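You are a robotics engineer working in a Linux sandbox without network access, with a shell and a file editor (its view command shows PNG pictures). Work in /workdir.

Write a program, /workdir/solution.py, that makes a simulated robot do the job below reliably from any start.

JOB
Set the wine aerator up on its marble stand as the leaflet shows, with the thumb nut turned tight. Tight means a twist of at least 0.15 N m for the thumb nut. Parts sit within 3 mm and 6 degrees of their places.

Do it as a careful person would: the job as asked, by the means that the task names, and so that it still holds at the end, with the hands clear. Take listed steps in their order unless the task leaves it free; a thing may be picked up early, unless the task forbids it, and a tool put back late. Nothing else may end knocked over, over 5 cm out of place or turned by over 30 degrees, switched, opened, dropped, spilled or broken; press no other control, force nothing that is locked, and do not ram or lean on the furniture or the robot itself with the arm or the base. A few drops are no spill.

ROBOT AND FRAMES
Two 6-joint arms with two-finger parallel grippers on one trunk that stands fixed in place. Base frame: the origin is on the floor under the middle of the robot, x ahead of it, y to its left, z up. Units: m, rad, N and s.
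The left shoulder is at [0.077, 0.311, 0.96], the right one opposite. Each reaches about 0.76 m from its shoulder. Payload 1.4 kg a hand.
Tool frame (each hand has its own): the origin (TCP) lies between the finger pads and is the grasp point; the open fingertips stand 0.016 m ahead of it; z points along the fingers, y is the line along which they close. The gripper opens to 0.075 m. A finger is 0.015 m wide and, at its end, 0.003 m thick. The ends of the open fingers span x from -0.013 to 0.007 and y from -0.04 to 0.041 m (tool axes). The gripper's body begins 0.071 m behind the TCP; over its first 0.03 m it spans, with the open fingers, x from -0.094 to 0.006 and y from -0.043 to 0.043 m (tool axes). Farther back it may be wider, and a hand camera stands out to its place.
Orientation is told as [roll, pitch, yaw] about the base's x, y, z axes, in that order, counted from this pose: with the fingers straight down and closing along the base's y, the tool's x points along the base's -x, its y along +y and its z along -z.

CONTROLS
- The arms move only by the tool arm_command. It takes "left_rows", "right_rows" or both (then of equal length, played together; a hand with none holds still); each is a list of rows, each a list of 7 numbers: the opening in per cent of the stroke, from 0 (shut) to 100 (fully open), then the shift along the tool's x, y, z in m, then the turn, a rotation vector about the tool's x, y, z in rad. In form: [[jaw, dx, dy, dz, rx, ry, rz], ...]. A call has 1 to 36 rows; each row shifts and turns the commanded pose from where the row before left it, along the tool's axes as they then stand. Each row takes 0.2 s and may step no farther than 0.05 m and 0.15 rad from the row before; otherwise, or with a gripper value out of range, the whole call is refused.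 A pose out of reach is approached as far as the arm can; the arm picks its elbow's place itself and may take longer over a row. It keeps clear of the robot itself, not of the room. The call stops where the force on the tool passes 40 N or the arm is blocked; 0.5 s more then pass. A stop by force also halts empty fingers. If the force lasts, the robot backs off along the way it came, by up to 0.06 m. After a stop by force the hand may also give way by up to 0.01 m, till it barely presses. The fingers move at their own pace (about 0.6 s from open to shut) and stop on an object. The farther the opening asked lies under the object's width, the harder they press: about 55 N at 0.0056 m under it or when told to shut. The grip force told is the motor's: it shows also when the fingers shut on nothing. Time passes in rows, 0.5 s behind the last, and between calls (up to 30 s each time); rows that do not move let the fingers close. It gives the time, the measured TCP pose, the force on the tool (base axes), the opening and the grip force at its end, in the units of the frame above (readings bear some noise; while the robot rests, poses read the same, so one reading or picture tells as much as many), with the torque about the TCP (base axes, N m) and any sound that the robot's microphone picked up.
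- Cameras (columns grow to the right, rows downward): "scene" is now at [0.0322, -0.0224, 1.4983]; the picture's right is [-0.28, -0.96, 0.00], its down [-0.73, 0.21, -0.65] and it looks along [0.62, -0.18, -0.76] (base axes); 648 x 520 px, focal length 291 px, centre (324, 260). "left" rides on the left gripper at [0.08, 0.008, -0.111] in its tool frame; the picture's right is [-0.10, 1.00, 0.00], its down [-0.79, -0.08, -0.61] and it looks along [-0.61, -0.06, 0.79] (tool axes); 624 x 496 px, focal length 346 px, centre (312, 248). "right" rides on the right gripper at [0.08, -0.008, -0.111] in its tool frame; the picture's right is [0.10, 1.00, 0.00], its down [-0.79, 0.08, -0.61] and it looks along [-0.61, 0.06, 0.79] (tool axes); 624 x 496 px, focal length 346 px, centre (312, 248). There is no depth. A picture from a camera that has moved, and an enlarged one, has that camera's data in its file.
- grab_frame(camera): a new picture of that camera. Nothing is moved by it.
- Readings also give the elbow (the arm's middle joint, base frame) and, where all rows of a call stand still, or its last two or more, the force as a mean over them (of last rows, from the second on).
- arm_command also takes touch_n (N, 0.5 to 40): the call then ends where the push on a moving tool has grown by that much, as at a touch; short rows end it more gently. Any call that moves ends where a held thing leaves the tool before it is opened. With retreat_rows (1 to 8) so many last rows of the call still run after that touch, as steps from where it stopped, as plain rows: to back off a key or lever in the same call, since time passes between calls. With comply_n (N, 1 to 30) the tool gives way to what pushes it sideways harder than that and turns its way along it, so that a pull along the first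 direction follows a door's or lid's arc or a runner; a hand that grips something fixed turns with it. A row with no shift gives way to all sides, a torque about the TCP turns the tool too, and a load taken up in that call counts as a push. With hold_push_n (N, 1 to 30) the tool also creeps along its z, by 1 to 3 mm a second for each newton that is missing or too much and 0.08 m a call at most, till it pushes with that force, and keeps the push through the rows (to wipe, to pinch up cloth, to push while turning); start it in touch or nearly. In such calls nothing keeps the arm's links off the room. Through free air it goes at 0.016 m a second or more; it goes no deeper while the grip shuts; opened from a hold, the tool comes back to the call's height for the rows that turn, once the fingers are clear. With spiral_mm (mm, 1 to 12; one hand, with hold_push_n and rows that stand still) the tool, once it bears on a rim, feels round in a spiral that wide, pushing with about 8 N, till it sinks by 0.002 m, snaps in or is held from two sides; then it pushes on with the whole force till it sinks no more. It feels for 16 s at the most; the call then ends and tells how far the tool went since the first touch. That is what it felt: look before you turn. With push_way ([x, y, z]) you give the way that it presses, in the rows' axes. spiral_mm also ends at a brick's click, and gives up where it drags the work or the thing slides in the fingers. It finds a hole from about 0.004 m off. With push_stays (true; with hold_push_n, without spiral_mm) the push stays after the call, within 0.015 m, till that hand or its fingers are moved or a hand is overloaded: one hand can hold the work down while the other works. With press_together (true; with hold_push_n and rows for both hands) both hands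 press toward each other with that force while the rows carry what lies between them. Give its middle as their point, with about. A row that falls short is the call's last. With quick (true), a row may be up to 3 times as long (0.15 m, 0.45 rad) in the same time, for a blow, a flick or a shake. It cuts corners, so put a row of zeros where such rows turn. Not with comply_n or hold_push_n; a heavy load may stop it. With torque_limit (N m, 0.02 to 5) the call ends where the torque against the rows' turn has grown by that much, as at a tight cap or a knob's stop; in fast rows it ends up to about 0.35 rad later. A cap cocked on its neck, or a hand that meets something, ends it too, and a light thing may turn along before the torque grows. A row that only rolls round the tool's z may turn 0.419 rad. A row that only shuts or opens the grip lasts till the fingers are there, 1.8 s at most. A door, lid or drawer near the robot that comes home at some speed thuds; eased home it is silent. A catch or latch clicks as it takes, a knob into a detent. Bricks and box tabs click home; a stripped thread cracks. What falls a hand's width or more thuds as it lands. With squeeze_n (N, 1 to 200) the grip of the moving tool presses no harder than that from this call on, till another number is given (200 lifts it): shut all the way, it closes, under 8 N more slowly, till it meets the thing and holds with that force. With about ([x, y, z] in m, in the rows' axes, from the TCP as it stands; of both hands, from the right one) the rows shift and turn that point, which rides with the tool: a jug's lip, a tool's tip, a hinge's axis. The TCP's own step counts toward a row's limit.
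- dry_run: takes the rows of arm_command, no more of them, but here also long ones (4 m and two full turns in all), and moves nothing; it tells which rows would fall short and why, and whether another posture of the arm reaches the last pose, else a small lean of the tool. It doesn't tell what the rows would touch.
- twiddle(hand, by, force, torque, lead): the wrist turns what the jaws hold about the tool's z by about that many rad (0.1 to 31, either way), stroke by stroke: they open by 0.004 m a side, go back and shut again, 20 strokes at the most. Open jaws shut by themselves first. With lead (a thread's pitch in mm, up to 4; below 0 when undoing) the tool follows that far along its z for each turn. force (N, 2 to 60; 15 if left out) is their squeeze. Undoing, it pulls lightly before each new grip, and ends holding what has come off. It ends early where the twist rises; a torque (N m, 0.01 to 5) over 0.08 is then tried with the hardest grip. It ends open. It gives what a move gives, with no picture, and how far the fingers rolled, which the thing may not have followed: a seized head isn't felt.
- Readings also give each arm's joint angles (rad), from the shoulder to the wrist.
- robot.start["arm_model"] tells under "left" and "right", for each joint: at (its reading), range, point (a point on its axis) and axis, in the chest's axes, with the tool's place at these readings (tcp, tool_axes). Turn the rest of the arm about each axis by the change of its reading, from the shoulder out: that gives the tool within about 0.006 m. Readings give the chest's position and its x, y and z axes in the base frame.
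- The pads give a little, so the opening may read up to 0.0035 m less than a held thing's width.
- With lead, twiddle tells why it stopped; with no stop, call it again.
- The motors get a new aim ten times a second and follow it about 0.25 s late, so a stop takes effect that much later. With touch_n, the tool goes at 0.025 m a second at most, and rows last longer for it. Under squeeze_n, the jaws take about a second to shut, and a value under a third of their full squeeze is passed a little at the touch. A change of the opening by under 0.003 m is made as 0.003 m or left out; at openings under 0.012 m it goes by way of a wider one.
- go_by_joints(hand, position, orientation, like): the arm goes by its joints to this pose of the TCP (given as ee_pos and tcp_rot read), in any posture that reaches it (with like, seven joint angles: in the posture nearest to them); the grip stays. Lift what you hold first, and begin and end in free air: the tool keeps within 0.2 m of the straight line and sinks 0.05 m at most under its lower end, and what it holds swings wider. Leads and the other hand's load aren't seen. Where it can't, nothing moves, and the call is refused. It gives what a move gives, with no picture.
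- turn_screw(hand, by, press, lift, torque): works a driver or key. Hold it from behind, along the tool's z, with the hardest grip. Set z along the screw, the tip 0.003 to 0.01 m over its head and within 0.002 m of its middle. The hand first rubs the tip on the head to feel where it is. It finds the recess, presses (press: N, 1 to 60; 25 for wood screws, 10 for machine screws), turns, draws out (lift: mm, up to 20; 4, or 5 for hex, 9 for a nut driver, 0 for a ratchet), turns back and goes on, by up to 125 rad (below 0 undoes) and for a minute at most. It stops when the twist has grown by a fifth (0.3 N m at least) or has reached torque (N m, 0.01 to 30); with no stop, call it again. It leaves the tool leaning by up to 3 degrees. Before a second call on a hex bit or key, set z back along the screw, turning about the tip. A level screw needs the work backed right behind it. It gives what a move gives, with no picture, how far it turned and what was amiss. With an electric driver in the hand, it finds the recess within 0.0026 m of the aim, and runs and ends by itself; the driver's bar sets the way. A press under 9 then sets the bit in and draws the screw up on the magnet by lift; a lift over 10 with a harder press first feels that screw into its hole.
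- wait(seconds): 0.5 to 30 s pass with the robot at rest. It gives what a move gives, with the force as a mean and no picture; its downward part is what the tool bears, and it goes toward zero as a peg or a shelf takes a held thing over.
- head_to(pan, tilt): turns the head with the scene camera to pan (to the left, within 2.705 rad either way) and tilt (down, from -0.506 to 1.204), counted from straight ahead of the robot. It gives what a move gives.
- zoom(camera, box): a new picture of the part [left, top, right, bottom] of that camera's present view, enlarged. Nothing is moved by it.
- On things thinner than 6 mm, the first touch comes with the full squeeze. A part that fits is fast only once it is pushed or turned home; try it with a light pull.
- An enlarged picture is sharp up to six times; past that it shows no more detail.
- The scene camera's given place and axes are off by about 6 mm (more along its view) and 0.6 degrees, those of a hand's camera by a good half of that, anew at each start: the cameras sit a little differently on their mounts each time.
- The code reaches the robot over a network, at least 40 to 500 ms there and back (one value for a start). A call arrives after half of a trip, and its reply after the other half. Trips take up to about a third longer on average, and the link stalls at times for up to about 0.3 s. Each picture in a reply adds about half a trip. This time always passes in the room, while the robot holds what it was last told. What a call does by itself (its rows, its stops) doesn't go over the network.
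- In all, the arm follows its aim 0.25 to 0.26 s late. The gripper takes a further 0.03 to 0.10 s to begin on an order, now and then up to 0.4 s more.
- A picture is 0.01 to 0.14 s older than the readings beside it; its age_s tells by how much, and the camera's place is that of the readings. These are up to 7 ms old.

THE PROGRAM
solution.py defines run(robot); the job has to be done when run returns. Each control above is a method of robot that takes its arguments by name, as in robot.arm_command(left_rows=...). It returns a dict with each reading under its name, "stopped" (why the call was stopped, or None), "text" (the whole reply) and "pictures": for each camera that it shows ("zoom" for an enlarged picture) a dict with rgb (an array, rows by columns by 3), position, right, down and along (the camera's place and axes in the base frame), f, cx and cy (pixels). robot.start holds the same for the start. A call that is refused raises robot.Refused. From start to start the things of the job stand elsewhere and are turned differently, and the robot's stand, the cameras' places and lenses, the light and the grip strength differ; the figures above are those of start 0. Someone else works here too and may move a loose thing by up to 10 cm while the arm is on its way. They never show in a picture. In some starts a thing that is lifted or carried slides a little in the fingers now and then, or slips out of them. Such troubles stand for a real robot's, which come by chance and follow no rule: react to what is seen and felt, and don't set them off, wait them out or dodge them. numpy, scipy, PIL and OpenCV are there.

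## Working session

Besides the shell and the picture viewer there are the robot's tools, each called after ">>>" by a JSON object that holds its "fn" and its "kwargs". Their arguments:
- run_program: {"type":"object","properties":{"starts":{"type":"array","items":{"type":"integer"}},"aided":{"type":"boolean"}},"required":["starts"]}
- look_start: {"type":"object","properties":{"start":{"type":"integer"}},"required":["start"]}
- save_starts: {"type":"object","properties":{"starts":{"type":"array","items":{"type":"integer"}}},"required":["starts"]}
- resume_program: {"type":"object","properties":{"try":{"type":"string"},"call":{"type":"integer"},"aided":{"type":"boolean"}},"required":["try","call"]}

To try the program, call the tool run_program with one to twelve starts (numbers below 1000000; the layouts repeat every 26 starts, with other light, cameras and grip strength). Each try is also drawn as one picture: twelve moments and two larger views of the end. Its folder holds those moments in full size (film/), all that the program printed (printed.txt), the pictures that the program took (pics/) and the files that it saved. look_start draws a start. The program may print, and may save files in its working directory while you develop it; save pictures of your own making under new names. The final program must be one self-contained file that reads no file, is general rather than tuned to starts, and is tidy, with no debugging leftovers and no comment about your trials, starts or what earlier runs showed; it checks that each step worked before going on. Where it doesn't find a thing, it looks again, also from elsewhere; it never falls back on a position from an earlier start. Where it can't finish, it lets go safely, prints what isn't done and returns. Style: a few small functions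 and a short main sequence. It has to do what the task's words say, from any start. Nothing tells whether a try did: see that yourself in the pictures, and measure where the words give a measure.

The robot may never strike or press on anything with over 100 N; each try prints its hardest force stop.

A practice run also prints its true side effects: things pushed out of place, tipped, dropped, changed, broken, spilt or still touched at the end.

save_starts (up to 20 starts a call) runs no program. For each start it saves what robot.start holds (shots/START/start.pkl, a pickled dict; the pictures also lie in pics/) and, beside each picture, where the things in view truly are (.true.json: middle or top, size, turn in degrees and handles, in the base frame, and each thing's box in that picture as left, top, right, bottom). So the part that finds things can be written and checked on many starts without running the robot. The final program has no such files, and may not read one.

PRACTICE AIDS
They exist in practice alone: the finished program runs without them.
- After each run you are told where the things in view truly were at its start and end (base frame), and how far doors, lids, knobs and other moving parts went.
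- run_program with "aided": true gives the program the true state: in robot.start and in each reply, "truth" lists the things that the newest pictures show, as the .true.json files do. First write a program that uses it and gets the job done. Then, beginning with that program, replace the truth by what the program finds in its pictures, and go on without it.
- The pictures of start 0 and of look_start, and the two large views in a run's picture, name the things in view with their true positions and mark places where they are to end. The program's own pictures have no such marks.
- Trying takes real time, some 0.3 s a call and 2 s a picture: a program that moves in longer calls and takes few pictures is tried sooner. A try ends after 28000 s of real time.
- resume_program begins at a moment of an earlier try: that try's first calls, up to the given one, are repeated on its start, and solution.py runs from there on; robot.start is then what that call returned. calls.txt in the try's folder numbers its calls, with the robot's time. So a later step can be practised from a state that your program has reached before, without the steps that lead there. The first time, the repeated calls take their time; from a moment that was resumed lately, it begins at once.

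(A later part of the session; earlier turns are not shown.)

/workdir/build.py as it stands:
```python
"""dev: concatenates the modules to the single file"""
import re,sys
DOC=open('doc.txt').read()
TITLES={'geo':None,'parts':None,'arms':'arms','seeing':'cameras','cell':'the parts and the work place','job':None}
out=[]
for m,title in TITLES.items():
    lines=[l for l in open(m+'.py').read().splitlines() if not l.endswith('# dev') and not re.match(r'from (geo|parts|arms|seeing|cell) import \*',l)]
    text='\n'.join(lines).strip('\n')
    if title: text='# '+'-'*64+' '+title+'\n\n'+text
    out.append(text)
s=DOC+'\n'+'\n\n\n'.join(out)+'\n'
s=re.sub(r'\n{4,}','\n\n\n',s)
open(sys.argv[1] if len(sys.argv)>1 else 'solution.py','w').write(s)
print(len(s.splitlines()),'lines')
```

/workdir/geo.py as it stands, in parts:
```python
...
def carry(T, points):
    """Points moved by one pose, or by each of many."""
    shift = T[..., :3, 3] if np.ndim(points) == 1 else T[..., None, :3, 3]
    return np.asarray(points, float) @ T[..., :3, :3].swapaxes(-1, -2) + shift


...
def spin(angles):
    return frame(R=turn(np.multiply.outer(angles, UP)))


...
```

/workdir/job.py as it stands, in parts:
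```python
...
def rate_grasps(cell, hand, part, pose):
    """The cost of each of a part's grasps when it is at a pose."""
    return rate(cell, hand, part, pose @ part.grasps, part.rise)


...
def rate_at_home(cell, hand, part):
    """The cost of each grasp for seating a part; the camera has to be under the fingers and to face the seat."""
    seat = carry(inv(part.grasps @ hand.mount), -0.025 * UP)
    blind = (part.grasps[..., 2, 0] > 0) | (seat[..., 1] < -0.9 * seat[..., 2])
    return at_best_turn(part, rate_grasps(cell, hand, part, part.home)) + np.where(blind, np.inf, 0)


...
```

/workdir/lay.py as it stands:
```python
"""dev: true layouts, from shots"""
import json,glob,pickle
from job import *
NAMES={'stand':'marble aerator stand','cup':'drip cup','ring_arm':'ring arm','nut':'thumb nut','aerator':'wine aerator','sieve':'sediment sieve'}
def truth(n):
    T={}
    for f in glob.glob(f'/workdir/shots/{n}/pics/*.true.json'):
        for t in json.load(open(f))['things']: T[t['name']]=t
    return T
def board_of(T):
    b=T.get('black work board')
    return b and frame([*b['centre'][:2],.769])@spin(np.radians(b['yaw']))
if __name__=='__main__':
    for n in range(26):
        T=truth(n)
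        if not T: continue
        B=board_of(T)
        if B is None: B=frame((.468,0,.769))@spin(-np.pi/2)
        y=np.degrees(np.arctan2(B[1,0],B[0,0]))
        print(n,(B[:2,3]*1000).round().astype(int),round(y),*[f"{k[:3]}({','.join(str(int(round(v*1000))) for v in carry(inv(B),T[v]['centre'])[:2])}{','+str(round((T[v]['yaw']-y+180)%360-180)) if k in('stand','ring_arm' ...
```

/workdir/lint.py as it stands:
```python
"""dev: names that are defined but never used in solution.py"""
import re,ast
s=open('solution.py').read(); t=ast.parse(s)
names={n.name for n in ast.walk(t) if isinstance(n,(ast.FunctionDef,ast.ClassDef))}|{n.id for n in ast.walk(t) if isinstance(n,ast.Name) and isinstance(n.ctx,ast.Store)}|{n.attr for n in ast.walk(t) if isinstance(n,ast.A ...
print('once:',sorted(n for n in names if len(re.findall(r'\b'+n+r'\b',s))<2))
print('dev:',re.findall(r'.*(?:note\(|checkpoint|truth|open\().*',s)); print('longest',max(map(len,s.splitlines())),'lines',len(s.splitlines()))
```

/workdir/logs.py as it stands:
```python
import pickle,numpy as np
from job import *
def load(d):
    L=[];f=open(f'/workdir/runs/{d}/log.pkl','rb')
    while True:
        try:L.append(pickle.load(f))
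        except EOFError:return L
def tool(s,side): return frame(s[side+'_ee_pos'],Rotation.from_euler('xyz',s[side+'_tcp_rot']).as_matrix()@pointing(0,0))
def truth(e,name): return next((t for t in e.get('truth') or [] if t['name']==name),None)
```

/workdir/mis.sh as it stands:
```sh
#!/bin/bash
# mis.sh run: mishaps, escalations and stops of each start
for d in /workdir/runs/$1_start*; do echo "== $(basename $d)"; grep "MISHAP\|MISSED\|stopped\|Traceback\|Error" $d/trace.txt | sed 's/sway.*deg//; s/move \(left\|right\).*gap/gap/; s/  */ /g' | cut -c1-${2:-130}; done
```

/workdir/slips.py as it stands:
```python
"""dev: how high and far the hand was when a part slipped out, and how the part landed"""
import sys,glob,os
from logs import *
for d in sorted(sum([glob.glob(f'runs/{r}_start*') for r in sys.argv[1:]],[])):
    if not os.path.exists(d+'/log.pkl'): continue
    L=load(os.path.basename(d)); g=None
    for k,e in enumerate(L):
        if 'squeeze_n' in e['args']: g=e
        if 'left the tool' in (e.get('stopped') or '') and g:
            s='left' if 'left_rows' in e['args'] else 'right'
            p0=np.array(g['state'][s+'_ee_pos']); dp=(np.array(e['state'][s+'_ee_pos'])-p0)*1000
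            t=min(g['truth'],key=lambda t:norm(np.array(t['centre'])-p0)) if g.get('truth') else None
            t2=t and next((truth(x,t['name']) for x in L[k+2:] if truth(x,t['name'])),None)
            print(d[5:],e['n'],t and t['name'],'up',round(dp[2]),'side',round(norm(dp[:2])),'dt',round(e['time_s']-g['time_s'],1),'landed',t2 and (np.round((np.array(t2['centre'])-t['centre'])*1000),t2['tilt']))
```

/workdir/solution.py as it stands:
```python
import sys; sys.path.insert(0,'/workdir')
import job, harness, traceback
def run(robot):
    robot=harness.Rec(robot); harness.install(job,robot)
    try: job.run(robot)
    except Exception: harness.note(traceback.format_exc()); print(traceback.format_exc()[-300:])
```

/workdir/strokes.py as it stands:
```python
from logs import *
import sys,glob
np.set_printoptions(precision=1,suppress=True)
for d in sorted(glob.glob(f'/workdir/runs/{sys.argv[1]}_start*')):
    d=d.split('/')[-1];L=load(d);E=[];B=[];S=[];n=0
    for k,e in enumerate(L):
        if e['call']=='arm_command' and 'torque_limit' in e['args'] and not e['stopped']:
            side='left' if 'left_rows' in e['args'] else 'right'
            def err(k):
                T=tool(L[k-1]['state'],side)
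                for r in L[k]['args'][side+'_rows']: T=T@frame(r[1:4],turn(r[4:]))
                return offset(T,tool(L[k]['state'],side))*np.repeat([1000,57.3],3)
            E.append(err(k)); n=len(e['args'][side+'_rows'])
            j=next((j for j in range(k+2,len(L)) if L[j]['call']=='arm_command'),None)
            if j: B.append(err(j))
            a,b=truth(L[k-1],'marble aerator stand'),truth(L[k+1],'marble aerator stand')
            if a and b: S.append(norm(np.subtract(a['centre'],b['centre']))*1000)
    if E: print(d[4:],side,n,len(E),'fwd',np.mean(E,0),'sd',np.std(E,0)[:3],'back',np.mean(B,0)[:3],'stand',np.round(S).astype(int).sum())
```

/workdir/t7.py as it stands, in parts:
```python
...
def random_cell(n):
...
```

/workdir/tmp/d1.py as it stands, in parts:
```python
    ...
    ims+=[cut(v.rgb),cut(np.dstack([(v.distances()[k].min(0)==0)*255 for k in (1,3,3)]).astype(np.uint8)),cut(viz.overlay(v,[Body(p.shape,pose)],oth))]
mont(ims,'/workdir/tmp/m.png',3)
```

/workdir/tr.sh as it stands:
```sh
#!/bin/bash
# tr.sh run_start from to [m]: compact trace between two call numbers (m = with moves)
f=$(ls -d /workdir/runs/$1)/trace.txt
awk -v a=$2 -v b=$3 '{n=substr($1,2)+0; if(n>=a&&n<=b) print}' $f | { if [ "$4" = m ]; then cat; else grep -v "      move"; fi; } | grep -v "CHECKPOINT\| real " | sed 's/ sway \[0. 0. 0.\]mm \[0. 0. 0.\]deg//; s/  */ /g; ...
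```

>>> {"fn": "run_program", "kwargs": {"starts": [144,145,146,147,148,149,150,151,152,153,154,155], "aided": true}}

```text
start 144: the program ran to its end; ended at 817 s after 437 calls; force stops 0; side effects: none; picture: runs/050_start144/film.png
truly, at the start (base frame, m): marble aerator stand middle [0.575, 0.002, 0.88], turned -45.0 degrees; drip cup middle [0.446, -0.013, 0.778], turned -66.0 degrees; ring arm middle [0.458, 0.133, 0.779], turned -45.0 degrees; wine aerator middle [0.607, -0.15, 0.822], turned -45.0 degrees; sediment sieve middle [0.506, -0.136, 0.779], turned 127.0 degrees; thumb nut middle [0.415, 0.047, 0.778], turned 134.0 degrees; black work board middle [0.543, -0.023, 0.796], turned -45.0 degrees; record brush middle [0.488, 0.346, 0.771], turned -53.0 degrees; coaster middle [0.389, 0.445, 0.763], turned -35.0 degrees; aerator leaflet middle [0.698, 0.119, 0.893], turned -45.0 degrees
truly, at the end (base frame, m): marble aerator stand middle [0.576, 0.001, 0.88], turned -45.0 degrees; drip cup middle [0.593, -0.017, 0.798], turned -82.0 degrees; ring arm middle [0.572, 0.005, 0.969], turned -46.0 degrees; wine aerator middle [0.594, -0.017, 0.957], turned -30.0 degrees; sediment sieve middle [0.594, -0.016, 1.005], turned -176.0 degrees; thumb nut middle [0.541, 0.037, 0.988], turned 118.0 degrees; coaster middle [0.389, 0.445, 0.763], turned -35.0 degrees; coaster middle [0.304, 0.53, 0.763], turned -45.0 degrees; record brush middle [0.488, 0.346, 0.771], turned -53.0 degrees; bottle stopper middle [0.562, 0.541, 1.073], turned -35.0 degrees; whisky bottle middle [0.562, 0.541, 0.943], turned -35.0 degrees; power and volume knob middle [0.501, 0.623, 0.892], turned to -0.0 degrees (shut 0.0, open 240.0);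 bottle stopper middle [0.651, 0.46, 1.009], turned -57.0 degrees
truly, parts that move: middle table drawer slides from 0 (shut) to 330 (open) mm: 0 at the start, 0 to 0 on the way, 0 at the end; speed knob turns from 0 (shut) to 60 (open) degrees: 60 at the start, 60 to 60 on the way, 60 at the end; power and volume knob turns from 0 (shut) to 240 (open) degrees: -0 at the start, -0 to -0 on the way, -0 at the end
A step failed: stopped in row 4 (right hand): the held thing left the tool; the commanded pose is now the measured one

start 145: the program ran to its end; ended at 669 s after 398 calls; force stops 0; side effects: none; picture: runs/050_start145/film.png
truly, at the start (base frame, m): marble aerator stand middle [0.451, -0.009, 0.88], turned -26.0 degrees; drip cup middle [0.412, 0.134, 0.778], turned 56.0 degrees; ring arm middle [0.518, 0.17, 0.779], turned -90.0 degrees; wine aerator middle [0.417, -0.225, 0.819], turned -133.0 degrees; sediment sieve middle [0.508, -0.205, 0.781], turned -90.0 degrees; thumb nut middle [0.418, 0.205, 0.778], turned -90.0 degrees; black work board middle [0.468, 0.0, 0.796], turned -90.0 degrees; aerator leaflet middle [0.678, -0.01, 0.893], turned -90.0 degrees
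truly, at the end (base frame, m): marble aerator stand middle [0.454, -0.012, 0.88], turned -25.0 degrees; drip cup middle [0.477, -0.022, 0.798], turned 76.0 degrees; ring arm middle [0.449, -0.01, 0.969], turned -26.0 degrees; wine aerator middle [0.477, -0.022, 0.957], turned -113.0 degrees; sediment sieve middle [0.477, -0.022, 1.005], turned -86.0 degrees; thumb nut middle [0.409, 0.01, 0.988], turned -127.0 degrees
truly, parts that move: middle table drawer slides from 0 (shut) to 330 (open) mm: 0 at the start, 0 to 0 on the way, 0 at the end; left table drawer slides from 0 (shut) to 330 (open) mm: 0 at the start, 0 to 0 on the way, 0 at the end; right table drawer slides from 0 (shut) to 330 (open) mm: 0 at the start, 0 to 0 on the way, 0 at the end
A step failed: the ring arm is not where it was

start 146: the program ran to its end; ended at 593 s after 389 calls; force stops 0; side effects: none; picture: runs/050_start146/film.png
truly, at the start (base frame, m): marble aerator stand middle [0.508, -0.005, 0.88], turned -90.0 degrees; drip cup middle [0.389, 0.016, 0.778], turned 44.0 degrees; ring arm middle [0.518, 0.17, 0.779], turned -90.0 degrees; wine aerator middle [0.381, -0.166, 0.819], turned 148.0 degrees; sediment sieve middle [0.51, -0.168, 0.781], turned 39.0 degrees; thumb nut middle [0.458, 0.218, 0.778], turned -63.0 degrees; black work board middle [0.468, 0.0, 0.796], turned -90.0 degrees; aerator leaflet middle [0.678, -0.01, 0.893], turned -90.0 degrees
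truly, at the end (base frame, m): marble aerator stand middle [0.509, -0.006, 0.88], turned -90.0 degrees; drip cup middle [0.509, -0.03, 0.798], turned 74.0 degrees; ring arm middle [0.509, 0.0, 0.969], turned -91.0 degrees; wine aerator middle [0.509, -0.031, 0.957], turned 148.0 degrees; sediment sieve middle [0.508, -0.031, 1.005], turned -7.0 degrees; thumb nut middle [0.509, 0.044, 0.988], turned -77.0 degrees
truly, parts that move: middle table drawer slides from 0 (shut) to 330 (open) mm: 0 at the start, 0 to 0 on the way, 0 at the end; left table drawer slides from 0 (shut) to 330 (open) mm: 0 at the start, 0 to 0 on the way, 0 at the end; right table drawer slides from 0 (shut) to 330 (open) mm: 0 at the start, 0 to 0 on the way, 0 at the end

start 147: the program ran to its end; ended at 615 s after 379 calls; force stops 0; side effects: none; picture: runs/050_start147/film.png
truly, at the start (base frame, m): marble aerator stand middle [0.458, 0.045, 0.88], turned -90.0 degrees; drip cup middle [0.353, 0.095, 0.778], turned 64.0 degrees; ring arm middle [0.468, 0.22, 0.779], turned -90.0 degrees; wine aerator middle [0.428, -0.082, 0.819], turned -180.0 degrees; sediment sieve middle [0.461, -0.211, 0.778], turned 129.0 degrees; thumb nut middle [0.374, -0.012, 0.778], turned -25.0 degrees; black work board middle [0.418, 0.05, 0.796], turned -90.0 degrees; aerator leaflet middle [0.628, 0.04, 0.893], turned -90.0 degrees; dip dish middle [0.62, -0.31, 0.78], turned -90.0 degrees
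truly, at the end (base frame, m): marble aerator stand middle [0.459, 0.045, 0.88], turned -90.0 degrees; drip cup middle [0.459, 0.02, 0.798], turned 95.0 degrees; ring arm middle [0.459, 0.05, 0.969], turned -91.0 degrees; wine aerator middle [0.458, 0.021, 0.957], turned -171.0 degrees; sediment sieve middle [0.458, 0.023, 1.005], turned -172.0 degrees; thumb nut middle [0.459, 0.095, 0.988], turned -23.0 degrees; black work board middle [0.418, 0.05, 0.796], turned -90.0 degrees
truly, parts that move: middle table drawer slides from 0 (shut) to 330 (open) mm: 0 at the start, 0 to 0 on the way, 0 at the end; left table drawer slides from 0 (shut) to 330 (open) mm: 0 at the start, 0 to 0 on the way, 0 at the end
A step failed: stopped in row 4 (left hand): the held thing left the tool; the commanded pose is now the measured one

start 148: the program ran to its end; ended at 718 s after 468 calls; force stops 0; side effects: none; picture: runs/050_start148/film.png
truly, at the start (base frame, m): marble aerator stand middle [0.504, 0.052, 0.88], turned -179.0 degrees; drip cup middle [0.487, 0.187, 0.778], turned -40.0 degrees; ring arm middle [0.568, 0.22, 0.779], turned -90.0 degrees; wine aerator middle [0.551, -0.067, 0.819], turned -42.0 degrees; sediment sieve middle [0.541, -0.191, 0.781], turned 93.0 degrees; thumb nut middle [0.468, 0.255, 0.778], turned -90.0 degrees
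truly, at the end (base frame, m): marble aerator stand middle [0.507, 0.052, 0.88], turned 179.0 degrees; drip cup middle [0.482, 0.052, 0.798], turned -41.0 degrees; ring arm middle [0.512, 0.051, 0.969], turned 180.0 degrees; wine aerator middle [0.483, 0.051, 0.957], turned -28.0 degrees; sediment sieve middle [0.484, 0.052, 1.005], turned 123.0 degrees; thumb nut middle [0.557, 0.051, 0.988], turned -121.0 degrees
truly, parts that move: middle table drawer slides from 0 (shut) to 330 (open) mm: 0 at the start, 0 to 0 on the way, 0 at the end; right table drawer slides from 0 (shut) to 330 (open) mm: 0 at the start, 0 to 0 on the way, 0 at the end
A step failed: stopped in row 4 (left hand): the held thing left the tool; the commanded pose is now the measured one

start 149: the program ran to its end; ended at 646 s after 383 calls; force stops 0; side effects: none; picture: runs/050_start149/film.png
truly, at the start (base frame, m): marble aerator stand middle [0.433, 0.144, 0.88], turned -45.0 degrees; drip cup middle [0.274, 0.168, 0.778], turned -45.0 degrees; ring arm middle [0.318, 0.29, 0.779], turned 145.0 degrees; wine aerator middle [0.53, 0.054, 0.819], turned -91.0 degrees; sediment sieve middle [0.358, 0.075, 0.781], turned 113.0 degrees; thumb nut middle [0.258, 0.091, 0.773], turned 125.0 degrees; black work board middle [0.402, 0.119, 0.796], turned -45.0 degrees; aerator leaflet middle [0.557, 0.26, 0.893], turned -45.0 degrees; record brush middle [0.346, 0.488, 0.771], turned -53.0 degrees; screw cap middle [0.663, 0.343, 0.975], turned 135.0 degrees; screw cap middle [0.657, 0.337, 1.127], turned 135.0 degrees; coaster middle [0.247, 0.587, 0.763], turned -35.0 degrees; whisky bottle middle [0.509, 0.601, 0.911], turned -57.0 degrees; bottle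 stopper middle [0.421, 0.682, 1.073], turned -35.0 degrees; whisky bottle middle [0.421, 0.682, 0.943], turned -35.0 degrees; foil capsule middle [0.733, 0.305, 1.051], turned 135.0 degrees
truly, at the end (base frame, m): marble aerator stand middle [0.434, 0.144, 0.88], turned -45.0 degrees; drip cup middle [0.452, 0.126, 0.798], turned -61.0 degrees; ring arm middle [0.43, 0.147, 0.969], turned -46.0 degrees; wine aerator middle [0.45, 0.127, 0.957], turned -136.0 degrees; sediment sieve middle [0.45, 0.127, 1.005], turned 51.0 degrees; thumb nut middle [0.399, 0.179, 0.988], turned -167.0 degrees; record brush middle [0.346, 0.488, 0.771], turned -53.0 degrees; black work board middle [0.402, 0.119, 0.796], turned -45.0 degrees; coaster middle [0.247, 0.587, 0.763], turned -35.0 degrees; aerator leaflet middle [0.557, 0.26, 0.893], turned -45.0 degrees; bottle stopper middle [0.421, 0.682, 1.073], turned -35.0 degrees; whisky bottle middle [0.509, 0.601, 0.911], turned -57.0 degrees; whisky bottle middle [0.421, 0.682, 0.943], turned -35.0 degrees; screw cap middle [0.663, 0.343, 0.975], turned 135.0 degrees; coaster middle [0.163, 0.672, 0.763], turned -45.0 degrees; screw cap middle [0.657, 0.337, 1.127], turned 135.0 degrees
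truly, parts that move: middle table drawer slides from 0 (shut) to 330 (open) mm: 0 at the start, 0 to 0 on the way, 0 at the end
A step failed: there is no free way

start 150: the program ran to its end; ended at 892 s after 418 calls; force stops 0; side effects: none; picture: runs/050_start150/film.png
truly, at the start (base frame, m): marble aerator stand middle [0.458, 0.037, 0.88], turned -45.0 degrees; drip cup middle [0.314, 0.021, 0.778], turned -139.0 degrees; ring arm middle [0.342, 0.168, 0.779], turned -45.0 degrees; wine aerator middle [0.386, -0.035, 0.819], turned -123.0 degrees; sediment sieve middle [0.613, -0.129, 0.781], turned 172.0 degrees; thumb nut middle [0.246, 0.121, 0.778], turned -45.0 degrees; black work board middle [0.427, 0.012, 0.796], turned -45.0 degrees; record brush middle [0.382, 0.382, 0.771], turned -53.0 degrees; aerator leaflet middle [0.592, 0.154, 0.893], turned -45.0 degrees; coaster middle [0.283, 0.481, 0.763], turned -35.0 degrees; screw cap middle [0.692, 0.231, 1.127], turned 135.0 degrees; whisky bottle middle [0.544, 0.495, 0.911], turned -57.0 degrees; middle table drawer middle [0.504, 0.08, 0.639], slid to 0.0 (shut 0.0, open 0.33); whisky bottle middle [0.456, 0.576, 0.943], turned -35.0 degrees
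truly, at the end (base frame, m): marble aerator stand middle [0.459, 0.036, 0.88], turned -45.0 degrees; drip cup middle [0.478, 0.019, 0.798], turned 159.0 degrees; ring arm middle [0.455, 0.04, 0.969], turned -45.0 degrees; wine aerator middle [0.477, 0.02, 0.957], turned -134.0 degrees; sediment sieve middle [0.476, 0.019, 1.005], turned 171.0 degrees; thumb nut middle [0.424, 0.072, 0.988], turned -117.0 degrees; record brush middle [0.382, 0.382, 0.771], turned -53.0 degrees; coaster middle [0.283, 0.481, 0.763], turned -35.0 degrees; bottle stopper middle [0.456, 0.576, 1.073], turned -35.0 degrees; coaster middle [0.198, 0.566, 0.763], turned -45.0 degrees; whisky bottle middle [0.456, 0.576, 0.943], turned -35.0 degrees; bottle stopper middle [0.544, 0.495, 1.009], turned -57.0 degrees; whisky bottle middle [0.544, 0.495, 0.911], turned -57.0 degrees; aerator leaflet middle [0.592, 0.154, 0.893], turned -45.0 degrees; black work board middle [0.427, 0.012, 0.796], turned -45.0 degrees
truly, parts that move: middle table drawer slides from 0 (shut) to 330 (open) mm: 0 at the start, 0 to 0 on the way, 0 at the end; power and volume knob turns from 0 (shut) to 240 (open) degrees: -0 at the start, -0 to -0 on the way, -0 at the end; speed knob turns from 0 (shut) to 60 (open) degrees: 60 at the start, 60 to 60 on the way, 60 at the end; left table drawer slides from 0 (shut) to 330 (open) mm: 0 at the start, 0 to 0 on the way, 0 at the end
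A step failed: the ring arm is not where it was

start 151: the program ran to its end; ended at 725 s after 400 calls; force stops 0; side effects: none; picture: runs/050_start151/film.png
truly, at the start (base frame, m): marble aerator stand middle [0.558, 0.045, 0.88], turned -90.0 degrees; drip cup middle [0.463, 0.175, 0.778], turned -90.0 degrees; ring arm middle [0.568, 0.22, 0.779], turned -90.0 degrees; wine aerator middle [0.423, 0.023, 0.819], turned 75.0 degrees; sediment sieve middle [0.549, -0.21, 0.778], turned -122.0 degrees; thumb nut middle [0.44, 0.097, 0.778], turned -158.0 degrees; black work board middle [0.518, 0.05, 0.796], turned -90.0 degrees; aerator leaflet middle [0.728, 0.04, 0.893], turned -90.0 degrees
truly, at the end (base frame, m): marble aerator stand middle [0.559, 0.045, 0.88], turned -91.0 degrees; drip cup middle [0.56, 0.02, 0.798], turned -46.0 degrees; ring arm middle [0.559, 0.05, 0.969], turned -91.0 degrees; wine aerator middle [0.558, 0.02, 0.957], turned 75.0 degrees; sediment sieve middle [0.558, 0.02, 1.005], turned -63.0 degrees; thumb nut middle [0.56, 0.095, 0.988], turned -129.0 degrees
truly, parts that move: middle table drawer slides from 0 (shut) to 330 (open) mm: 0 at the start, 0 to 0 on the way, 0 at the end; right table drawer slides from 0 (shut) to 330 (open) mm: 0 at the start, 0 to 0 on the way, 0 at the end

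start 152: the program ran to its end; ended at 770 s after 392 calls; force stops 0; side effects: none; picture: runs/050_start152/film.png
truly, at the start (base frame, m): marble aerator stand middle [0.383, 0.107, 0.88], turned 144.0 degrees; drip cup middle [0.297, 0.037, 0.778], turned 133.0 degrees; ring arm middle [0.281, 0.239, 0.779], turned -45.0 degrees; wine aerator middle [0.462, -0.126, 0.819], turned 10.0 degrees; sediment sieve middle [0.38, -0.064, 0.781], turned 58.0 degrees; thumb nut middle [0.216, 0.134, 0.778], turned 114.0 degrees; black work board middle [0.366, 0.083, 0.796], turned -45.0 degrees; aerator leaflet middle [0.522, 0.225, 0.893], turned -45.0 degrees; record brush middle [0.311, 0.453, 0.771], turned -53.0 degrees; screw cap middle [0.622, 0.302, 1.127], turned 135.0 degrees; foil capsule middle [0.698, 0.27, 1.051], turned 135.0 degrees; coaster middle [0.212, 0.552, 0.763], turned -35.0 degrees
truly, at the end (base frame, m): marble aerator stand middle [0.384, 0.106, 0.88], turned 143.0 degrees; drip cup middle [0.364, 0.121, 0.798], turned 126.0 degrees; ring arm middle [0.388, 0.103, 0.969], turned 143.0 degrees; wine aerator middle [0.365, 0.121, 0.957], turned 15.0 degrees; sediment sieve middle [0.366, 0.121, 1.005], turned 66.0 degrees; thumb nut middle [0.424, 0.076, 0.988], turned 51.0 degrees; record brush middle [0.311, 0.453, 0.771], turned -53.0 degrees; coaster middle [0.212, 0.552, 0.763], turned -35.0 degrees; aerator leaflet middle [0.522, 0.225, 0.893], turned -45.0 degrees; whisky bottle middle [0.474, 0.566, 0.911], turned -57.0 degrees; whisky bottle middle [0.385, 0.647, 0.943], turned -35.0 degrees; black work board middle [0.367, 0.083, 0.796], turned -45.0 degrees; screw cap middle [0.628, 0.308, 0.975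], turned 135.0 degrees; screw cap middle [0.622, 0.302, 1.127], turned 135.0 degrees; coaster middle [0.127, 0.636, 0.763], turned -45.0 degrees; booklet middle [0.623, 0.469, 0.855], turned 45.0 degrees
truly, parts that move: middle table drawer slides from 0 (shut) to 330 (open) mm: 0 at the start, 0 to 0 on the way, 0 at the end; power and volume knob turns from 0 (shut) to 240 (open) degrees: -0 at the start, -0 to -0 on the way, -0 at the end

start 153: the program ran to its end; ended at 577 s after 381 calls; force stops 0; side effects: none; picture: runs/050_start153/film.png
truly, at the start (base frame, m): marble aerator stand middle [0.469, 0.038, 0.88], turned -45.0 degrees; drip cup middle [0.363, -0.05, 0.778], turned -163.0 degrees; ring arm middle [0.352, 0.168, 0.779], turned -45.0 degrees; wine aerator middle [0.545, -0.206, 0.819], turned -138.0 degrees; sediment sieve middle [0.541, -0.083, 0.781], turned -158.0 degrees; thumb nut middle [0.327, 0.055, 0.778], turned 142.0 degrees; black work board middle [0.437, 0.013, 0.796], turned -45.0 degrees; aerator leaflet middle [0.592, 0.154, 0.893], turned -45.0 degrees; record brush middle [0.382, 0.382, 0.771], turned -53.0 degrees; screw cap middle [0.692, 0.231, 1.127], turned 135.0 degrees; coaster middle [0.283, 0.481, 0.763], turned -35.0 degrees; middle table drawer middle [0.504, 0.08, 0.639], slid to 0.0 (shut 0.0, open 0.33)
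truly, at the end (base frame, m): marble aerator stand middle [0.47, 0.037, 0.88], turned -45.0 degrees; drip cup middle [0.487, 0.019, 0.798], turned -166.0 degrees; ring arm middle [0.466, 0.041, 0.969], turned -46.0 degrees; wine aerator middle [0.488, 0.019, 0.957], turned -107.0 degrees; sediment sieve middle [0.488, 0.018, 1.005], turned -159.0 degrees; thumb nut middle [0.435, 0.073, 0.988], turned 113.0 degrees; record brush middle [0.382, 0.382, 0.771], turned -53.0 degrees; coaster middle [0.283, 0.481, 0.763], turned -35.0 degrees; bottle stopper middle [0.456, 0.576, 1.073], turned -35.0 degrees; coaster middle [0.198, 0.566, 0.763], turned -45.0 degrees; whisky bottle middle [0.456, 0.576, 0.943], turned -35.0 degrees; bottle stopper middle [0.544, 0.495, 1.009], turned -57.0 degrees; whisky bottle middle [0.544, 0.495, 0.911], turned -57.0 degrees; aerator leaflet middle [0.592, 0.154, 0.893], turned -45.0 degrees
truly, parts that move: middle table drawer slides from 0 (shut) to 330 (open) mm: 0 at the start, 0 to 0 on the way, 0 at the end
A step failed: the ring arm is not where it was

start 154: the program ran to its end; ended at 701 s after 377 calls; force stops 0; side effects: none; picture: runs/050_start154/film.png
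truly, at the start (base frame, m): marble aerator stand middle [0.459, 0.099, 0.88], turned -42.0 degrees; drip cup middle [0.328, 0.052, 0.778], turned -23.0 degrees; ring arm middle [0.359, 0.228, 0.779], turned -45.0 degrees; wine aerator middle [0.414, -0.011, 0.819], turned 35.0 degrees; sediment sieve middle [0.524, -0.142, 0.781], turned -91.0 degrees; thumb nut middle [0.309, 0.181, 0.778], turned -4.0 degrees; aerator leaflet middle [0.592, 0.225, 0.893], turned -45.0 degrees; black work board middle [0.444, 0.073, 0.796], turned -45.0 degrees; record brush middle [0.382, 0.453, 0.771], turned -53.0 degrees; screw cap middle [0.692, 0.302, 1.127], turned 135.0 degrees; coaster middle [0.283, 0.552, 0.763], turned -35.0 degrees; middle table drawer middle [0.504, 0.151, 0.639], slid to 0.0 (shut 0.0, open 0.33); whisky bottle middle [0.544, 0.566, 0.911], turned -57.0 degrees; bottle stopper middle [0.456, 0.647, 1.073], turned -35.0 degrees; whisky bottle middle [0.456, 0.647, 0.943], turned -35.0 degrees; foil capsule middle [0.769, 0.27, 1.051], turned 135.0 degrees
truly, at the end (base frame, m): marble aerator stand middle [0.461, 0.099, 0.88], turned -42.0 degrees; drip cup middle [0.48, 0.083, 0.798], turned -51.0 degrees; ring arm middle [0.456, 0.102, 0.969], turned -43.0 degrees; wine aerator middle [0.479, 0.081, 0.957], turned 54.0 degrees; sediment sieve middle [0.479, 0.08, 1.005], turned -57.0 degrees; thumb nut middle [0.423, 0.132, 0.988], turned -44.0 degrees; record brush middle [0.382, 0.453, 0.771], turned -53.0 degrees; coaster middle [0.283, 0.552, 0.763], turned -35.0 degrees; bottle stopper middle [0.456, 0.647, 1.073], turned -35.0 degrees; coaster middle [0.198, 0.636, 0.763], turned -45.0 degrees; aerator leaflet middle [0.592, 0.225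, 0.893], turned -45.0 degrees; whisky bottle middle [0.456, 0.647, 0.943], turned -35.0 degrees; black work board middle [0.445, 0.073, 0.796], turned -45.0 degrees; whisky bottle middle [0.544, 0.566, 0.911], turned -57.0 degrees
truly, parts that move: middle table drawer slides from 0 (shut) to 330 (open) mm: 0 at the start, 0 to 0 on the way, 0 at the end
A step failed: the drip cup is not where it was

start 155: the program ran to its end; ended at 605 s after 392 calls; force stops 0; side effects: none; picture: runs/050_start155/film.png
truly, at the start (base frame, m): marble aerator stand middle [0.425, -0.041, 0.88], turned -131.0 degrees; drip cup middle [0.342, 0.033, 0.778], turned 0.0 degrees; ring arm middle [0.352, 0.168, 0.779], turned -45.0 degrees; wine aerator middle [0.501, -0.115, 0.822], turned -45.0 degrees; sediment sieve middle [0.581, -0.168, 0.781], turned -108.0 degrees; thumb nut middle [0.257, 0.122, 0.778], turned -45.0 degrees; black work board middle [0.437, 0.013, 0.796], turned -45.0 degrees; aerator leaflet middle [0.592, 0.154, 0.893], turned -45.0 degrees; record brush middle [0.382, 0.382, 0.771], turned -53.0 degrees; middle table drawer middle [0.504, 0.08, 0.639], slid to 0.0 (shut 0.0, open 0.33)
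truly, at the end (base frame, m): marble aerator stand middle [0.431, -0.041, 0.88], turned -135.0 degrees; drip cup middle [0.414, -0.058, 0.798], turned 0.0 degrees; ring arm middle [0.435, -0.038, 0.969], turned -135.0 degrees; wine aerator middle [0.414, -0.058, 0.957], turned -76.0 degrees; sediment sieve middle [0.414, -0.058, 1.005], turned -77.0 degrees; thumb nut middle [0.466, -0.006, 0.988], turned -85.0 degrees; record brush middle [0.382, 0.382, 0.771], turned -53.0 degrees; coaster middle [0.283, 0.481, 0.763], turned -35.0 degrees; coaster middle [0.198, 0.566, 0.763], turned -45.0 degrees; whisky bottle middle [0.456, 0.576, 0.943], turned -35.0 degrees; bottle stopper middle [0.544, 0.495, 1.009], turned -57.0 degrees; whisky bottle middle [0.544, 0.495, 0.911], turned -57.0 degrees; aerator leaflet middle [0.592, 0.154, 0.893], turned -45.0 degrees
truly, parts that move: middle table drawer slides from 0 (shut) to 330 (open) mm: 0 at the start, 0 to 0 on the way, 0 at the end; power and volume knob turns from 0 (shut) to 240 (open) degrees: -0 at the start, -0 to -0 on the way, -0 at the end
A step failed: the drip cup is not where it was
```

```bash
cd /workdir; cat > t21.py <<'E'
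"""dev: true end offsets of the parts, in the stand's axes (mm)"""
from logs import *
import sys,glob
np.set_printoptions(precision=1,suppress=True,linewidth=200)
for d in sorted(sum([glob.glob(f'/workdir/runs/{a}_start*') for a in sys.argv[1:]],[])):
    L=load(d.split('/')[-1]); T={}
    for e in L:
        for t in e.get('truth') or []: T[t['name']]=t
    S=T['marble aerator stand']; n=np.array(T['thumb nut']['centre']); R=spin(np.radians(S['yaw']))[:3,:3]
    f=lambda name,x:(((np.array(T[name]['centre'])-S['centre'])@R)*1000-[x,0,0])[:2]
    c,a,s=f('drip cup',25),f('wine aerator',25),f('sediment sieve',25)
    print(d[14:],'cup',c,'arm',f('ring arm',-5),T['ring arm']['yaw']-S['yaw'],'aer',a,'sieve',s,'|s|',round(norm(s),1),'s-a',round(norm(s-a),1),'tilts',[T[k]['tilt'] for k in('drip cup','ring arm','wine aerator','sediment sieve')])
E
python t21.py 049 050 042; python slips.py 050; python strokes.py 050 | awk '{print $1,$2,$3,$4,$NF}' | tr '\n' ';'
```

```text
042_start27 cup [-1.   0.4] arm [ 0.  -0.1] 0.0 aer [ 0.  -0.6] sieve [ 0.  -0.6] |s| 0.6 s-a 0.0 tilts [0, 0, 0, 0]
042_start31 cup [-1.  -0.6] arm [-1.  -0.1] 0.0 aer [-1.   0.4] sieve [-1.   0.4] |s| 1.1 s-a 0.0 tilts [0, 0, 0, 0]
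042_start35 cup [-0.   1.4] arm [-1.  -0.1] 0.0 aer [-1.   0.4] sieve [-2.   0.4] |s| 2.0 s-a 1.0 tilts [0, 0, 0, 0]
042_start45 cup [-0.3  1.1] arm [-0.7 -0.1] 0.0 aer [-1.   0.4] sieve [-1.   0.4] |s| 1.0 s-a 0.0 tilts [0, 0, 0, 0]
042_start46 cup [ 0.5 -0. ] arm [0.1 0.7] 0.0 aer [-0.3 -0.7] sieve [-1. -0.] |s| 1.0 s-a 1.0 tilts [0, 0, 0, 0]
042_start74 cup [-0.6  0.4] arm [-0.2 -1.3] -1.0 aer [-0.8 -1. ] sieve [-2.2 -0.7] |s| 2.3 s-a 1.4 tilts [0, 0, 0, 0]
042_start77 cup [-0.   0.4] arm [ 0.  -0.1] 0.0 aer [-1.4  0.2] sieve [-1.2 -1.2] |s| 1.7 s-a 1.4 tilts [0, 0, 0, 0]
042_start92 cup [1.2 0.7] arm [ 0.8 -0. ] 0.0 aer [1.2 0.7] sieve [1.2 0.7] |s| 1.4 s-a 0.0 tilts [0, 0, 0, 0]
049_start130 cup [-1.   0.4] arm [-1.  -0.1] 0.0 aer [ 0.  -0.6] sieve [-0.   0.4] |s| 0.4 s-a 1.0 tilts [0, 0, 0, 0]
049_start131 cup [-0.   0.4] arm [-1.   0.9] 0.0 aer [-1.   0.4] sieve [-1.  -0.6] |s| 1.1 s-a 1.0 tilts [0, 0, 0, 0]
049_start132 cup [1.2 0.7] arm [ 0.1 -0.7] 0.0 aer [-0.3  0.7] sieve [0.5 0. ] |s| 0.5 s-a 1.0 tilts [0, 0, 0, 0]
049_start133 cup [1. 1.] arm [0. 0.] -1.0 aer [ 1. -1.] sieve [ 1. -2.] |s| 2.2 s-a 1.0 tilts [0, 0, 0, 0]
049_start134 cup [-0.3 -0.7] arm [-0.7  0. ] -1.0 aer [-1.  -1.4] sieve [-1.7 -2.1] |s| 2.7 s-a 1.0 tilts [0, 0, 0, 0]
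049_start135 cup [-1.   0.4] arm [-1.  -0.1] 0.0 aer [-1.  -0.6] sieve [-1.  -1.6] |s| 1.9 s-a 1.0 tilts [0, 0, 0, 0]
049_start136 cup [-0.3  0.7] arm [-0.7  0. ] -1.0 aer [ 0.5 -1.4] sieve [ 0.5 -1.4] |s| 1.5 s-a 0.0 tilts [0, 0, 0, 0]
049_start137 cup [-0.8  0.9] arm [-1.1 -0.5] 0.0 aer [-1.  -1.1] sieve [-1.1 -2.1] |s| 2.4 s-a 1.0 tilts [0, 0, 0, 0]
049_start138 cup [-1.  -0.4] arm [ 0.  -0.6] -1.0 aer [-0.3 -1.1] sieve [-1.  -1.8] |s| 2.1 s-a 1.0 tilts [0, 0, 0, 0]
049_start139 cup [-0.   0.9] arm [ 0.  -0.2] 0.0 aer [-1.  -0.2] sieve [-1.   0.8] |s| 1.3 s-a 1.0 tilts [0, 0, 0, 0]
049_start140 cup [-1.   1.4] arm [-1.   0.9] 0.0 aer [-0.   1.4] sieve [-1.   1.4] |s| 1.7 s-a 1.0 tilts [0, 0, 0, 0]
049_start141 cup [-0.3  0.7] arm [ 0.1 -0.7] -1.0 aer [-0.3  0.7] sieve [-0.3  0.7] |s| 0.8 s-a 0.0 tilts [0, 0, 0, 0]
050_start144 cup [-0.3 -0.7] arm [-0.7 -0. ] -1.0 aer [0.5 0. ] sieve [-0.3  0.7] |s| 0.8 s-a 1.0 tilts [0, 0, 0, 0]
050_start145 cup [0.1 0.7] arm [-0.4 -0.3] -1.0 aer [0.1 0.7] sieve [0.1 0.7] |s| 0.7 s-a 0.0 tilts [0, 0, 0, 0]
050_start146 cup [-1. -0.] arm [-1.  0.] -1.0 aer [ 0. -0.] sieve [ 0. -1.] |s| 1.0 s-a 1.0 tilts [0, 0, 0, 0]
050_start147 cup [-0. -0.] arm [-0.  0.] -1.0 aer [-1. -1.] sieve [-3. -1.] |s| 3.2 s-a 2.0 tilts [0, 0, 0, 0]
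050_start148 cup [-0.   0.4] arm [-0.   0.9] 1.0 aer [-1.   1.4] sieve [-2.   0.4] |s| 2.0 s-a 1.4 tilts [0, 0, 0, 0]
050_start149 cup [0.5 0. ] arm [ 0.1 -0.7] -1.0 aer [-1.7 -0.7] sieve [-1.7 -0.7] |s| 1.8 s-a 0.0 tilts [0, 0, 0, 0]
050_start150 cup [0.5 1.4] arm [-0.7  0. ] 0.0 aer [-1.   1.4] sieve [-1. -0.] |s| 1.0 s-a 1.4 tilts [0, 0, 0, 0]
050_start151 cup [-0.   1.4] arm [ 0.  -0.1] 0.0 aer [ 0.  -0.6] sieve [ 0.  -0.6] |s| 0.6 s-a 0.0 tilts [0, 0, 0, 0]
050_start152 cup [-0.   0.1] arm [ 0. -0.] 0.0 aer [-0.8 -0.5] sieve [-1.6 -1.1] |s| 2.0 s-a 1.0 tilts [0, 0, 0, 0]
050_start153 cup [-0.3 -0.7] arm [-0.7  0. ] -1.0 aer [0.5 0. ] sieve [ 1.2 -0.7] |s| 1.4 s-a 1.0 tilts [0, 0, 0, 0]
050_start154 cup [-0.2  0.8] arm [-0.7 -1.1] -1.0 aer [ 0.4 -1.3] sieve [ 1.1 -2.1] |s| 2.3 s-a 1.0 tilts [0, 0, 0, 0]
050_start155 cup [-1. -0.] arm [0.1 0.7] 0.0 aer [-1. -0.] sieve [-1. -0.] |s| 1.0 s-a 0.0 tilts [0, 0, 0, 0]
050_start144 59 ring arm up 43 side 2 dt 2.1 landed (array([-4., -1.,  0.]), 0)
050_start147 52 ring arm up 44 side 1 dt 2.0 landed (array([0., 5., 0.]), 0)
050_start148 80 ring arm up 44 side 1 dt 1.9 landed (array([-1.,  2.,  0.]), 0)
start144 left 16 24 5;start145 left 20 19 4;start146 left 17 23 2;start147 left 20 19 1;start148 left 15 27 3;start149 left 20 19 0;start150 left 20 19 2;start151 left 16 24 1;start152 left 20 19 2;start153 left 20 19 2;start154 left 20 19 2;start155 left 18 21 1;
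```

```bash
cd /workdir && ./mis.sh 050 120 | grep -v "torque grew"; n=$(grep "no free way" runs/050_start149/trace.txt | head -1 | sed 's/\[\([0-9]*\).*/\1/'); ./tr.sh 050_start149 $((n-8)) $((n+22))
```

```text
== 050_start144
[59 121s] gap 0 stopped in row 4 (right hand): the held thing left the tool; the commanded pose is now the measured one
[59 121s] MISHAP stopped in row 4 (right hand): the held thing left the tool; the commanded pose is now the measured one
== 050_start145
[58 104s] fit left x3.0 arm0.05 MISSED
[59 104s] fit left x2.0 arm0.11 MISSED
[59 104s] MISHAP the ring arm is not where it was
[67 115s] fit scene x6.0 arm0.07 MISSED
[68 115s] fit scene x5.7 arm0.09 MISSED
== 050_start146
== 050_start147
[52 88s] gap 0 stopped in row 4 (left hand): the held thing left the tool; the commanded pose is now the measured one
[52 88s] MISHAP stopped in row 4 (left hand): the held thing left the tool; the commanded pose is now the measured one
== 050_start148
[80 122s] gap 0.0003 stopped in row 4 (left hand): the held thing left the tool; the commanded pose is now the measured 
[80 122s] MISHAP stopped in row 4 (left hand): the held thing left the tool; the commanded pose is now the measured one
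== 050_start149
[17 41s] fit right x1.5 cup0.21 MISSED
[30 55s] MISHAP there is no free way
== 050_start150
[50 113s] fit left x1.6 arm0.07 MISSED
[51 113s] fit left x1.0 arm0.51 MISSED
[52 113s] MISHAP the ring arm is not where it was
[60 133s] fit scene x6.0 arm0.00 MISSED
[61 133s] fit scene x4.6 arm0.04 MISSED
== 050_start151
== 050_start152
== 050_start153
[51 75s] fit left x2.9 arm0.04 MISSED
[52 75s] fit left x1.9 arm0.06 MISSED
[52 75s] MISHAP the ring arm is not where it was
[60 83s] fit scene x6.0 arm0.05 MISSED
[61 83s] fit scene x4.9 arm0.03 MISSED
== 050_start154
[17 48s] fit left x1.6 cup0.10 MISSED
[18 48s] fit left x1.0 cup0.17 MISSED
[19 48s] MISHAP the drip cup is not where it was
[26 66s] fit scene x6.0 cup0.09 MISSED
[27 66s] fit scene x6.0 cup0.10 MISSED
== 050_start155
[20 44s] fit right x3.0 cup0.08 MISSED
[21 44s] fit right x2.0 cup0.12 MISSED
[21 44s] MISHAP the drip cup is not where it was
[28 53s] fit scene x6.0 cup0.05 MISSED
[22] fit right x3.0 cup0.77 sway [-1.8 1.4 -0.2]mm [0. 0. 0.2]deg 
[25] fit right x2.8 cup0.81 sway [0.1 -0.1 -0.5]mm [-0.1 0. -0.]deg 
[28] gripped 0.0547
[29] TRUE drip cup [0.315, 0.225, 0.779] -> [0.314, 0.224, 0.804] yaw -44 tilt 0
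[30] fit right x2.3 cup0.86 sway [1. -0.8 -1.]mm [-0.1 0. -0.2]deg 
[30] way -0.01309 [0.0178 0.0067] 61
[30] MISHAP there is no free way
[32] way 0 [0.0178 0.0882] 61
[33] TRUE drip cup [0.314, 0.224, 0.805] -> [0.594, -0.071, 0.906] yaw -91 tilt 1
[34] fit scene x6.0 stand0.89 
[34] vs truth: stand [5. 12. 1.] cup[0 -1 -1] arm[-2 0 0] nut[-4 -2 11] aerator[0 1 1] sieve[-1 0 0]
[35] fit right x2.3 cup0.81 
[35] way 0 [0.0897 0.0068] 61
[36] TRUE drip cup [0.594, -0.07, 0.905] -> [0.447, 0.127, 0.839] yaw -61 tilt 1
[37] fit right x1.5 stand0.70 cup0.83 sway [0.3 1.5 2.3]mm [0.3 -0. 0.1]deg 
[37] left [4. -1. -41.6]mm [-0.1 -0.9 -0.]deg
[38] TRUE drip cup [0.448, 0.127, 0.84] -> [0.452, 0.127, 0.807] yaw -61 tilt 0
[39] fit right x2.7 stand0.57 cup0.84 sway [-0.7 0.5 -0.7]mm [-0. 0.1 0.1]deg 
[39] left [-0.5 -0.8 -8.]mm [-0.1 -0. 0.]deg
[40] TRUE drip cup [0.452, 0.127, 0.807] -> [0.452, 0.126, 0.801] yaw -61 tilt 0
[41] fit right x2.9 stand0.60 cup0.87 sway [-0. 0.1 0.5]mm [0.1 -0. 0.]deg 
[41] left [-0.9 -0.2 -2.2]mm [-0.1 0.1 0.]deg
[43] fit right x2.9 stand0.61 cup0.88 sway [0.1 -0.1 0.1]mm [0. 0. 0.]deg 
[43] left [-0.8 -0.4 -1.8]mm [-0.4 0.3 0.]deg
[46] fit right x3.0 stand0.59 cup0.81 sway [0.6 -0.2 0.4]mm [-0.1 -0.1 0.]deg 
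[46] seat drip cup [0.5 0.3 0.3]mm [-0.1 -0.2 0.]deg
[46] way 0 [0.0041 0.0951] 1
[48] fit scene x6.0 stand0.90 
[49] fit scene x6.0 cup0.94 
[49] seat drip cup [0.1 -0.2 -0.4]mm [0.4 0.2 -0.]deg
[50] fit scene x6.0 arm0.89 
[50] seat ring arm [-44.5 85.2 -189.4]mm [-0. 0.1 -169.4]deg
[51] fit scene x6.0 nut0.81 
[52] fit scene x6.0 aerator0.87 
```

```bash
cd /workdir && python build.py && python lint.py && cmp solution.py old/v44/solution.py && echo identical-to-v44; head -30 solution.py; grep -n "#" solution.py | grep -v "^[0-9]*:# ----" ; grep -n "open(\|import \|note(\|checkpoint" solution.py; OPENBLAS_NUM_THREADS=1 timeout 500 python t7.py 26:50 | cut -c1-160
```

```text
1435 lines
once: []
dev: ['def in_the_open(cell, part, view, found):', '        fits = {part: best_fit(part, [f for item in found[part].items() for f in in_the_open(cell, part, *item)], cell.seen)']
longest 131 lines 1435
identical-to-v44
"""Sets a wine aerator up on its stand: drip cup, ring arm, thumb nut (turned tight), aerator, sieve.

Things are found and measured by fitting the edges of their shapes to the pictures. The head finds them; the hand's
camera guides each grasp and each insertion. Every step is checked, and one that failed is tried again.
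"""

from contextlib import suppress
from functools import partial
from itertools import product

import cv2
import numpy as np
from scipy.spatial.transform import Rotation

inv, norm = np.linalg.inv, np.linalg.norm
UP = np.array([0., 0., 1.])
RNG = np.random.default_rng(0)


def unit(v):
    return v / (norm(v, axis=-1, keepdims=True) + 1e-12)


def turn(v):
    """Rotation matrices from rotation vectors, one or many."""
    K, angle = np.cross(np.eye(3), np.asarray(v, float)[..., None, :]), norm(v, axis=-1)[..., None, None]
    return np.eye(3) + np.sinc(angle / np.pi) * K + np.sinc(angle / 2 / np.pi) ** 2 / 2 * K @ K


def rotvec(R):
353:# Sections of a finger: z, least x, and the inner and outer y from its pad, in mm.
370:# Balls round the gripper's body, the wrist and the camera: x, y, z and radius.
488:    # The expected errors of the six joints and of the arm's place and attitude, and how they drift with travel.
802:# The fingers' tilts from a part's axis, for taking it when it stands, lies on its side or is upside down.
7:from contextlib import suppress
8:from functools import partial
9:from itertools import product
11:import cv2
12:import numpy as np
13:from scipy.spatial.transform import Rotation
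1011:def in_the_open(cell, part, view, found):
1027:        fits = {part: best_fit(part, [f for item in found[part].items() for f in in_the_open(cell, part, *item)], cell.seen)
26 ok cup:r1.8/40 arm:r0.5/33 nut:l0.8/40 stroke:l27 aer:r0.7/47 sie:l0.4/47 21s
27 ok cup:r1.2/33 arm:l0.8/47 nut:r0.7/47 stroke:l23 aer:r0.3/47 sie:r2.1/40 20s
28 FAIL cup:r1.1/40 arm:linf/15 arm:linf/15 arm:linf/15 arm:linf/15 [the ring arm cannot be gripped where it lies] arm:linf/15 arm:linf/15 arm:linf/15 arm:linf/
29 ok cup:r1.2/47 arm:l0.7/25 nut:r0.9/47 stroke:l27 aer:r0.3/47 sie:r1.0/47 19s
30 ok cup:l1.1/40 arm:l0.5/47 nut:l0.7/47 stroke:l23 aer:r0.8/54 sie:r1.0/54 17s
31 ok cup:r1.1/25 arm:r0.5/33 nut:r0.7/40 stroke:l25 aer:r0.5/47 sie:r0.4/47 19s
32 FAIL cup:linf/15 cup:linf/15 cup:linf/15 cup:linf/15 [the drip cup cannot be gripped where it lies] cup:linf/15 cup:linf/15 cup:linf/15 cup:linf/15 [the drip
33 ok cup:r1.1/40 arm:l1.0/15 nut:r1.0/47 stroke:l27 aer:l0.4/40 sie:l0.8/40 20s
34 ok cup:l1.3/25 arm:l1.3/15R arm:l0.8/47 nut:r1.1/47 stroke:l27 aer:r0.5/47 sie:r1.9/40 29s
35 ok cup:r1.1/40 arm:l2.1/25R arm:l1.1/54 nut:r0.9/47 stroke:l19 aer:r0.4/47 sie:r0.5/47 21s
36 ok cup:l0.9/33 arm:l1.4/15R arm:r0.5/47 nut:r0.7/47 stroke:r25 aer:l0.3/47 sie:r0.4/47 25s
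37 ok cup:l1.8/33 arm:l0.5/40 nut:l0.8/33 stroke:l27 aer:r0.3/47 sie:l0.5/40 22s
38 ok cup:r1.1/25 arm:r0.5/33 nut:r0.9/40 stroke:l27 aer:r0.5/47 sie:r0.4/40 16s
39 ok cup:r1.1/33 arm:l0.7/47 nut:r0.7/47 stroke:l23 aer:r0.4/40 sie:r0.4/40 20s
40 ok cup:r1.1/40 arm:r0.4/47 nut:l0.9/47 stroke:l23 aer:r0.8/54 sie:r0.6/47 19s
41 ok cup:r1.6/47 arm:l0.7/25 nut:r0.8/47 stroke:l27 aer:r1.2/62 sie:r1.1/47 14s
42 ok cup:l1.2/40 arm:l0.7/47 nut:l0.7/47 stroke:l23 aer:r0.7/54 sie:l0.6/47 19s
43 ok cup:r1.1/25 arm:r0.5/40 nut:l0.7/47 stroke:l25 aer:r0.7/47 sie:r0.5/47 20s
44 FAIL cup:l0.9/33 arm:r0.8/47 nut:r0.9/47 stroke:l15 aer:r0.9/62 sie:linf/15 sie:linf/15 sie:linf/15 sie:linf/15 [the sieve cannot be gripped where it lies] s
45 ok cup:r1.1/40 arm:l0.9/15 nut:r3.2/47 stroke:l27 aer:l0.4/47 sie:l0.4/47 26s
46 ok cup:l2.4/15 arm:l0.6/25 nut:r0.7/47 stroke:l27 aer:r0.6/47 sie:r0.7/47 30s
47 ok cup:r1.1/40 arm:l1.7/54 nut:r0.9/47 stroke:l19 aer:r0.4/47 sie:r0.5/47 16s
48 ok cup:r1.1/40 arm:l0.5/47 nut:l0.8/47 stroke:l25 aer:r0.3/47 sie:r1.8/47 19s
49 ok cup:l1.1/25 arm:l0.5/40 nut:l1.7/47 stroke:l27 aer:l0.4/47 sie:l0.4/40 22s
```

```bash
cd /workdir && cat > t22.py <<'E'
"""dev: draws random layouts from above and says why a part has no plan"""
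from t7 import *
import cv2
ims=[]
for n,name in [a.split(':') for a in sys.argv[1:]]:
    c=random_cell(int(n)); p=getattr(c,name)
    im=np.full((520,620,3),255,np.uint8); px=lambda P:np.c_[310-P[:,1]*700,560-P[:,0]*700].astype(np.int32)
    for t in c.seen:
        col=(0,0,255) if t is p else (0,0,0)
        for u in px(carry(t.pose,t.shape.points[::5])): cv2.circle(im,tuple(map(int,u)),0,col)
    for h in c.hands: cv2.circle(im,tuple(map(int,px(h.arm.points[:1])[0])),8,(255,0,0))
    cv2.putText(im,f'{n} {name}',(10,20),0,.7,(0,0,0)); ims.append(im)
    for q in c.parts[:c.parts.index(p)]: q.put(q.home,q.base)
    print(n,name,(carry(inv(c.board.pose),p.middle)*1000).round(),[(h.side,'take',np.isfinite(rate_grasps(c,h,p,p.pose)).sum(),'give',np.isfinite(rate_at_home(c,h,p)).sum()) for h in c.hands])
cv2.imwrite('tmp/m.png',np.hstack(ims))
E
OPENBLAS_NUM_THREADS=1 python t22.py 28:ring_arm 32:cup 44:sieve
```

```text
28 ring_arm [-165.   96.   10.] [('left', 'take', np.int64(0), 'give', np.int64(8)), ('right', 'take', np.int64(0), 'give', np.int64(8))]
32 cup [-179.  -18.    9.] [('left', 'take', np.int64(74), 'give', np.int64(0)), ('right', 'take', np.int64(62), 'give', np.int64(0))]
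44 sieve [174.  88.  12.] [('left', 'take', np.int64(0), 'give', np.int64(96)), ('right', 'take', np.int64(0), 'give', np.int64(72))]
```

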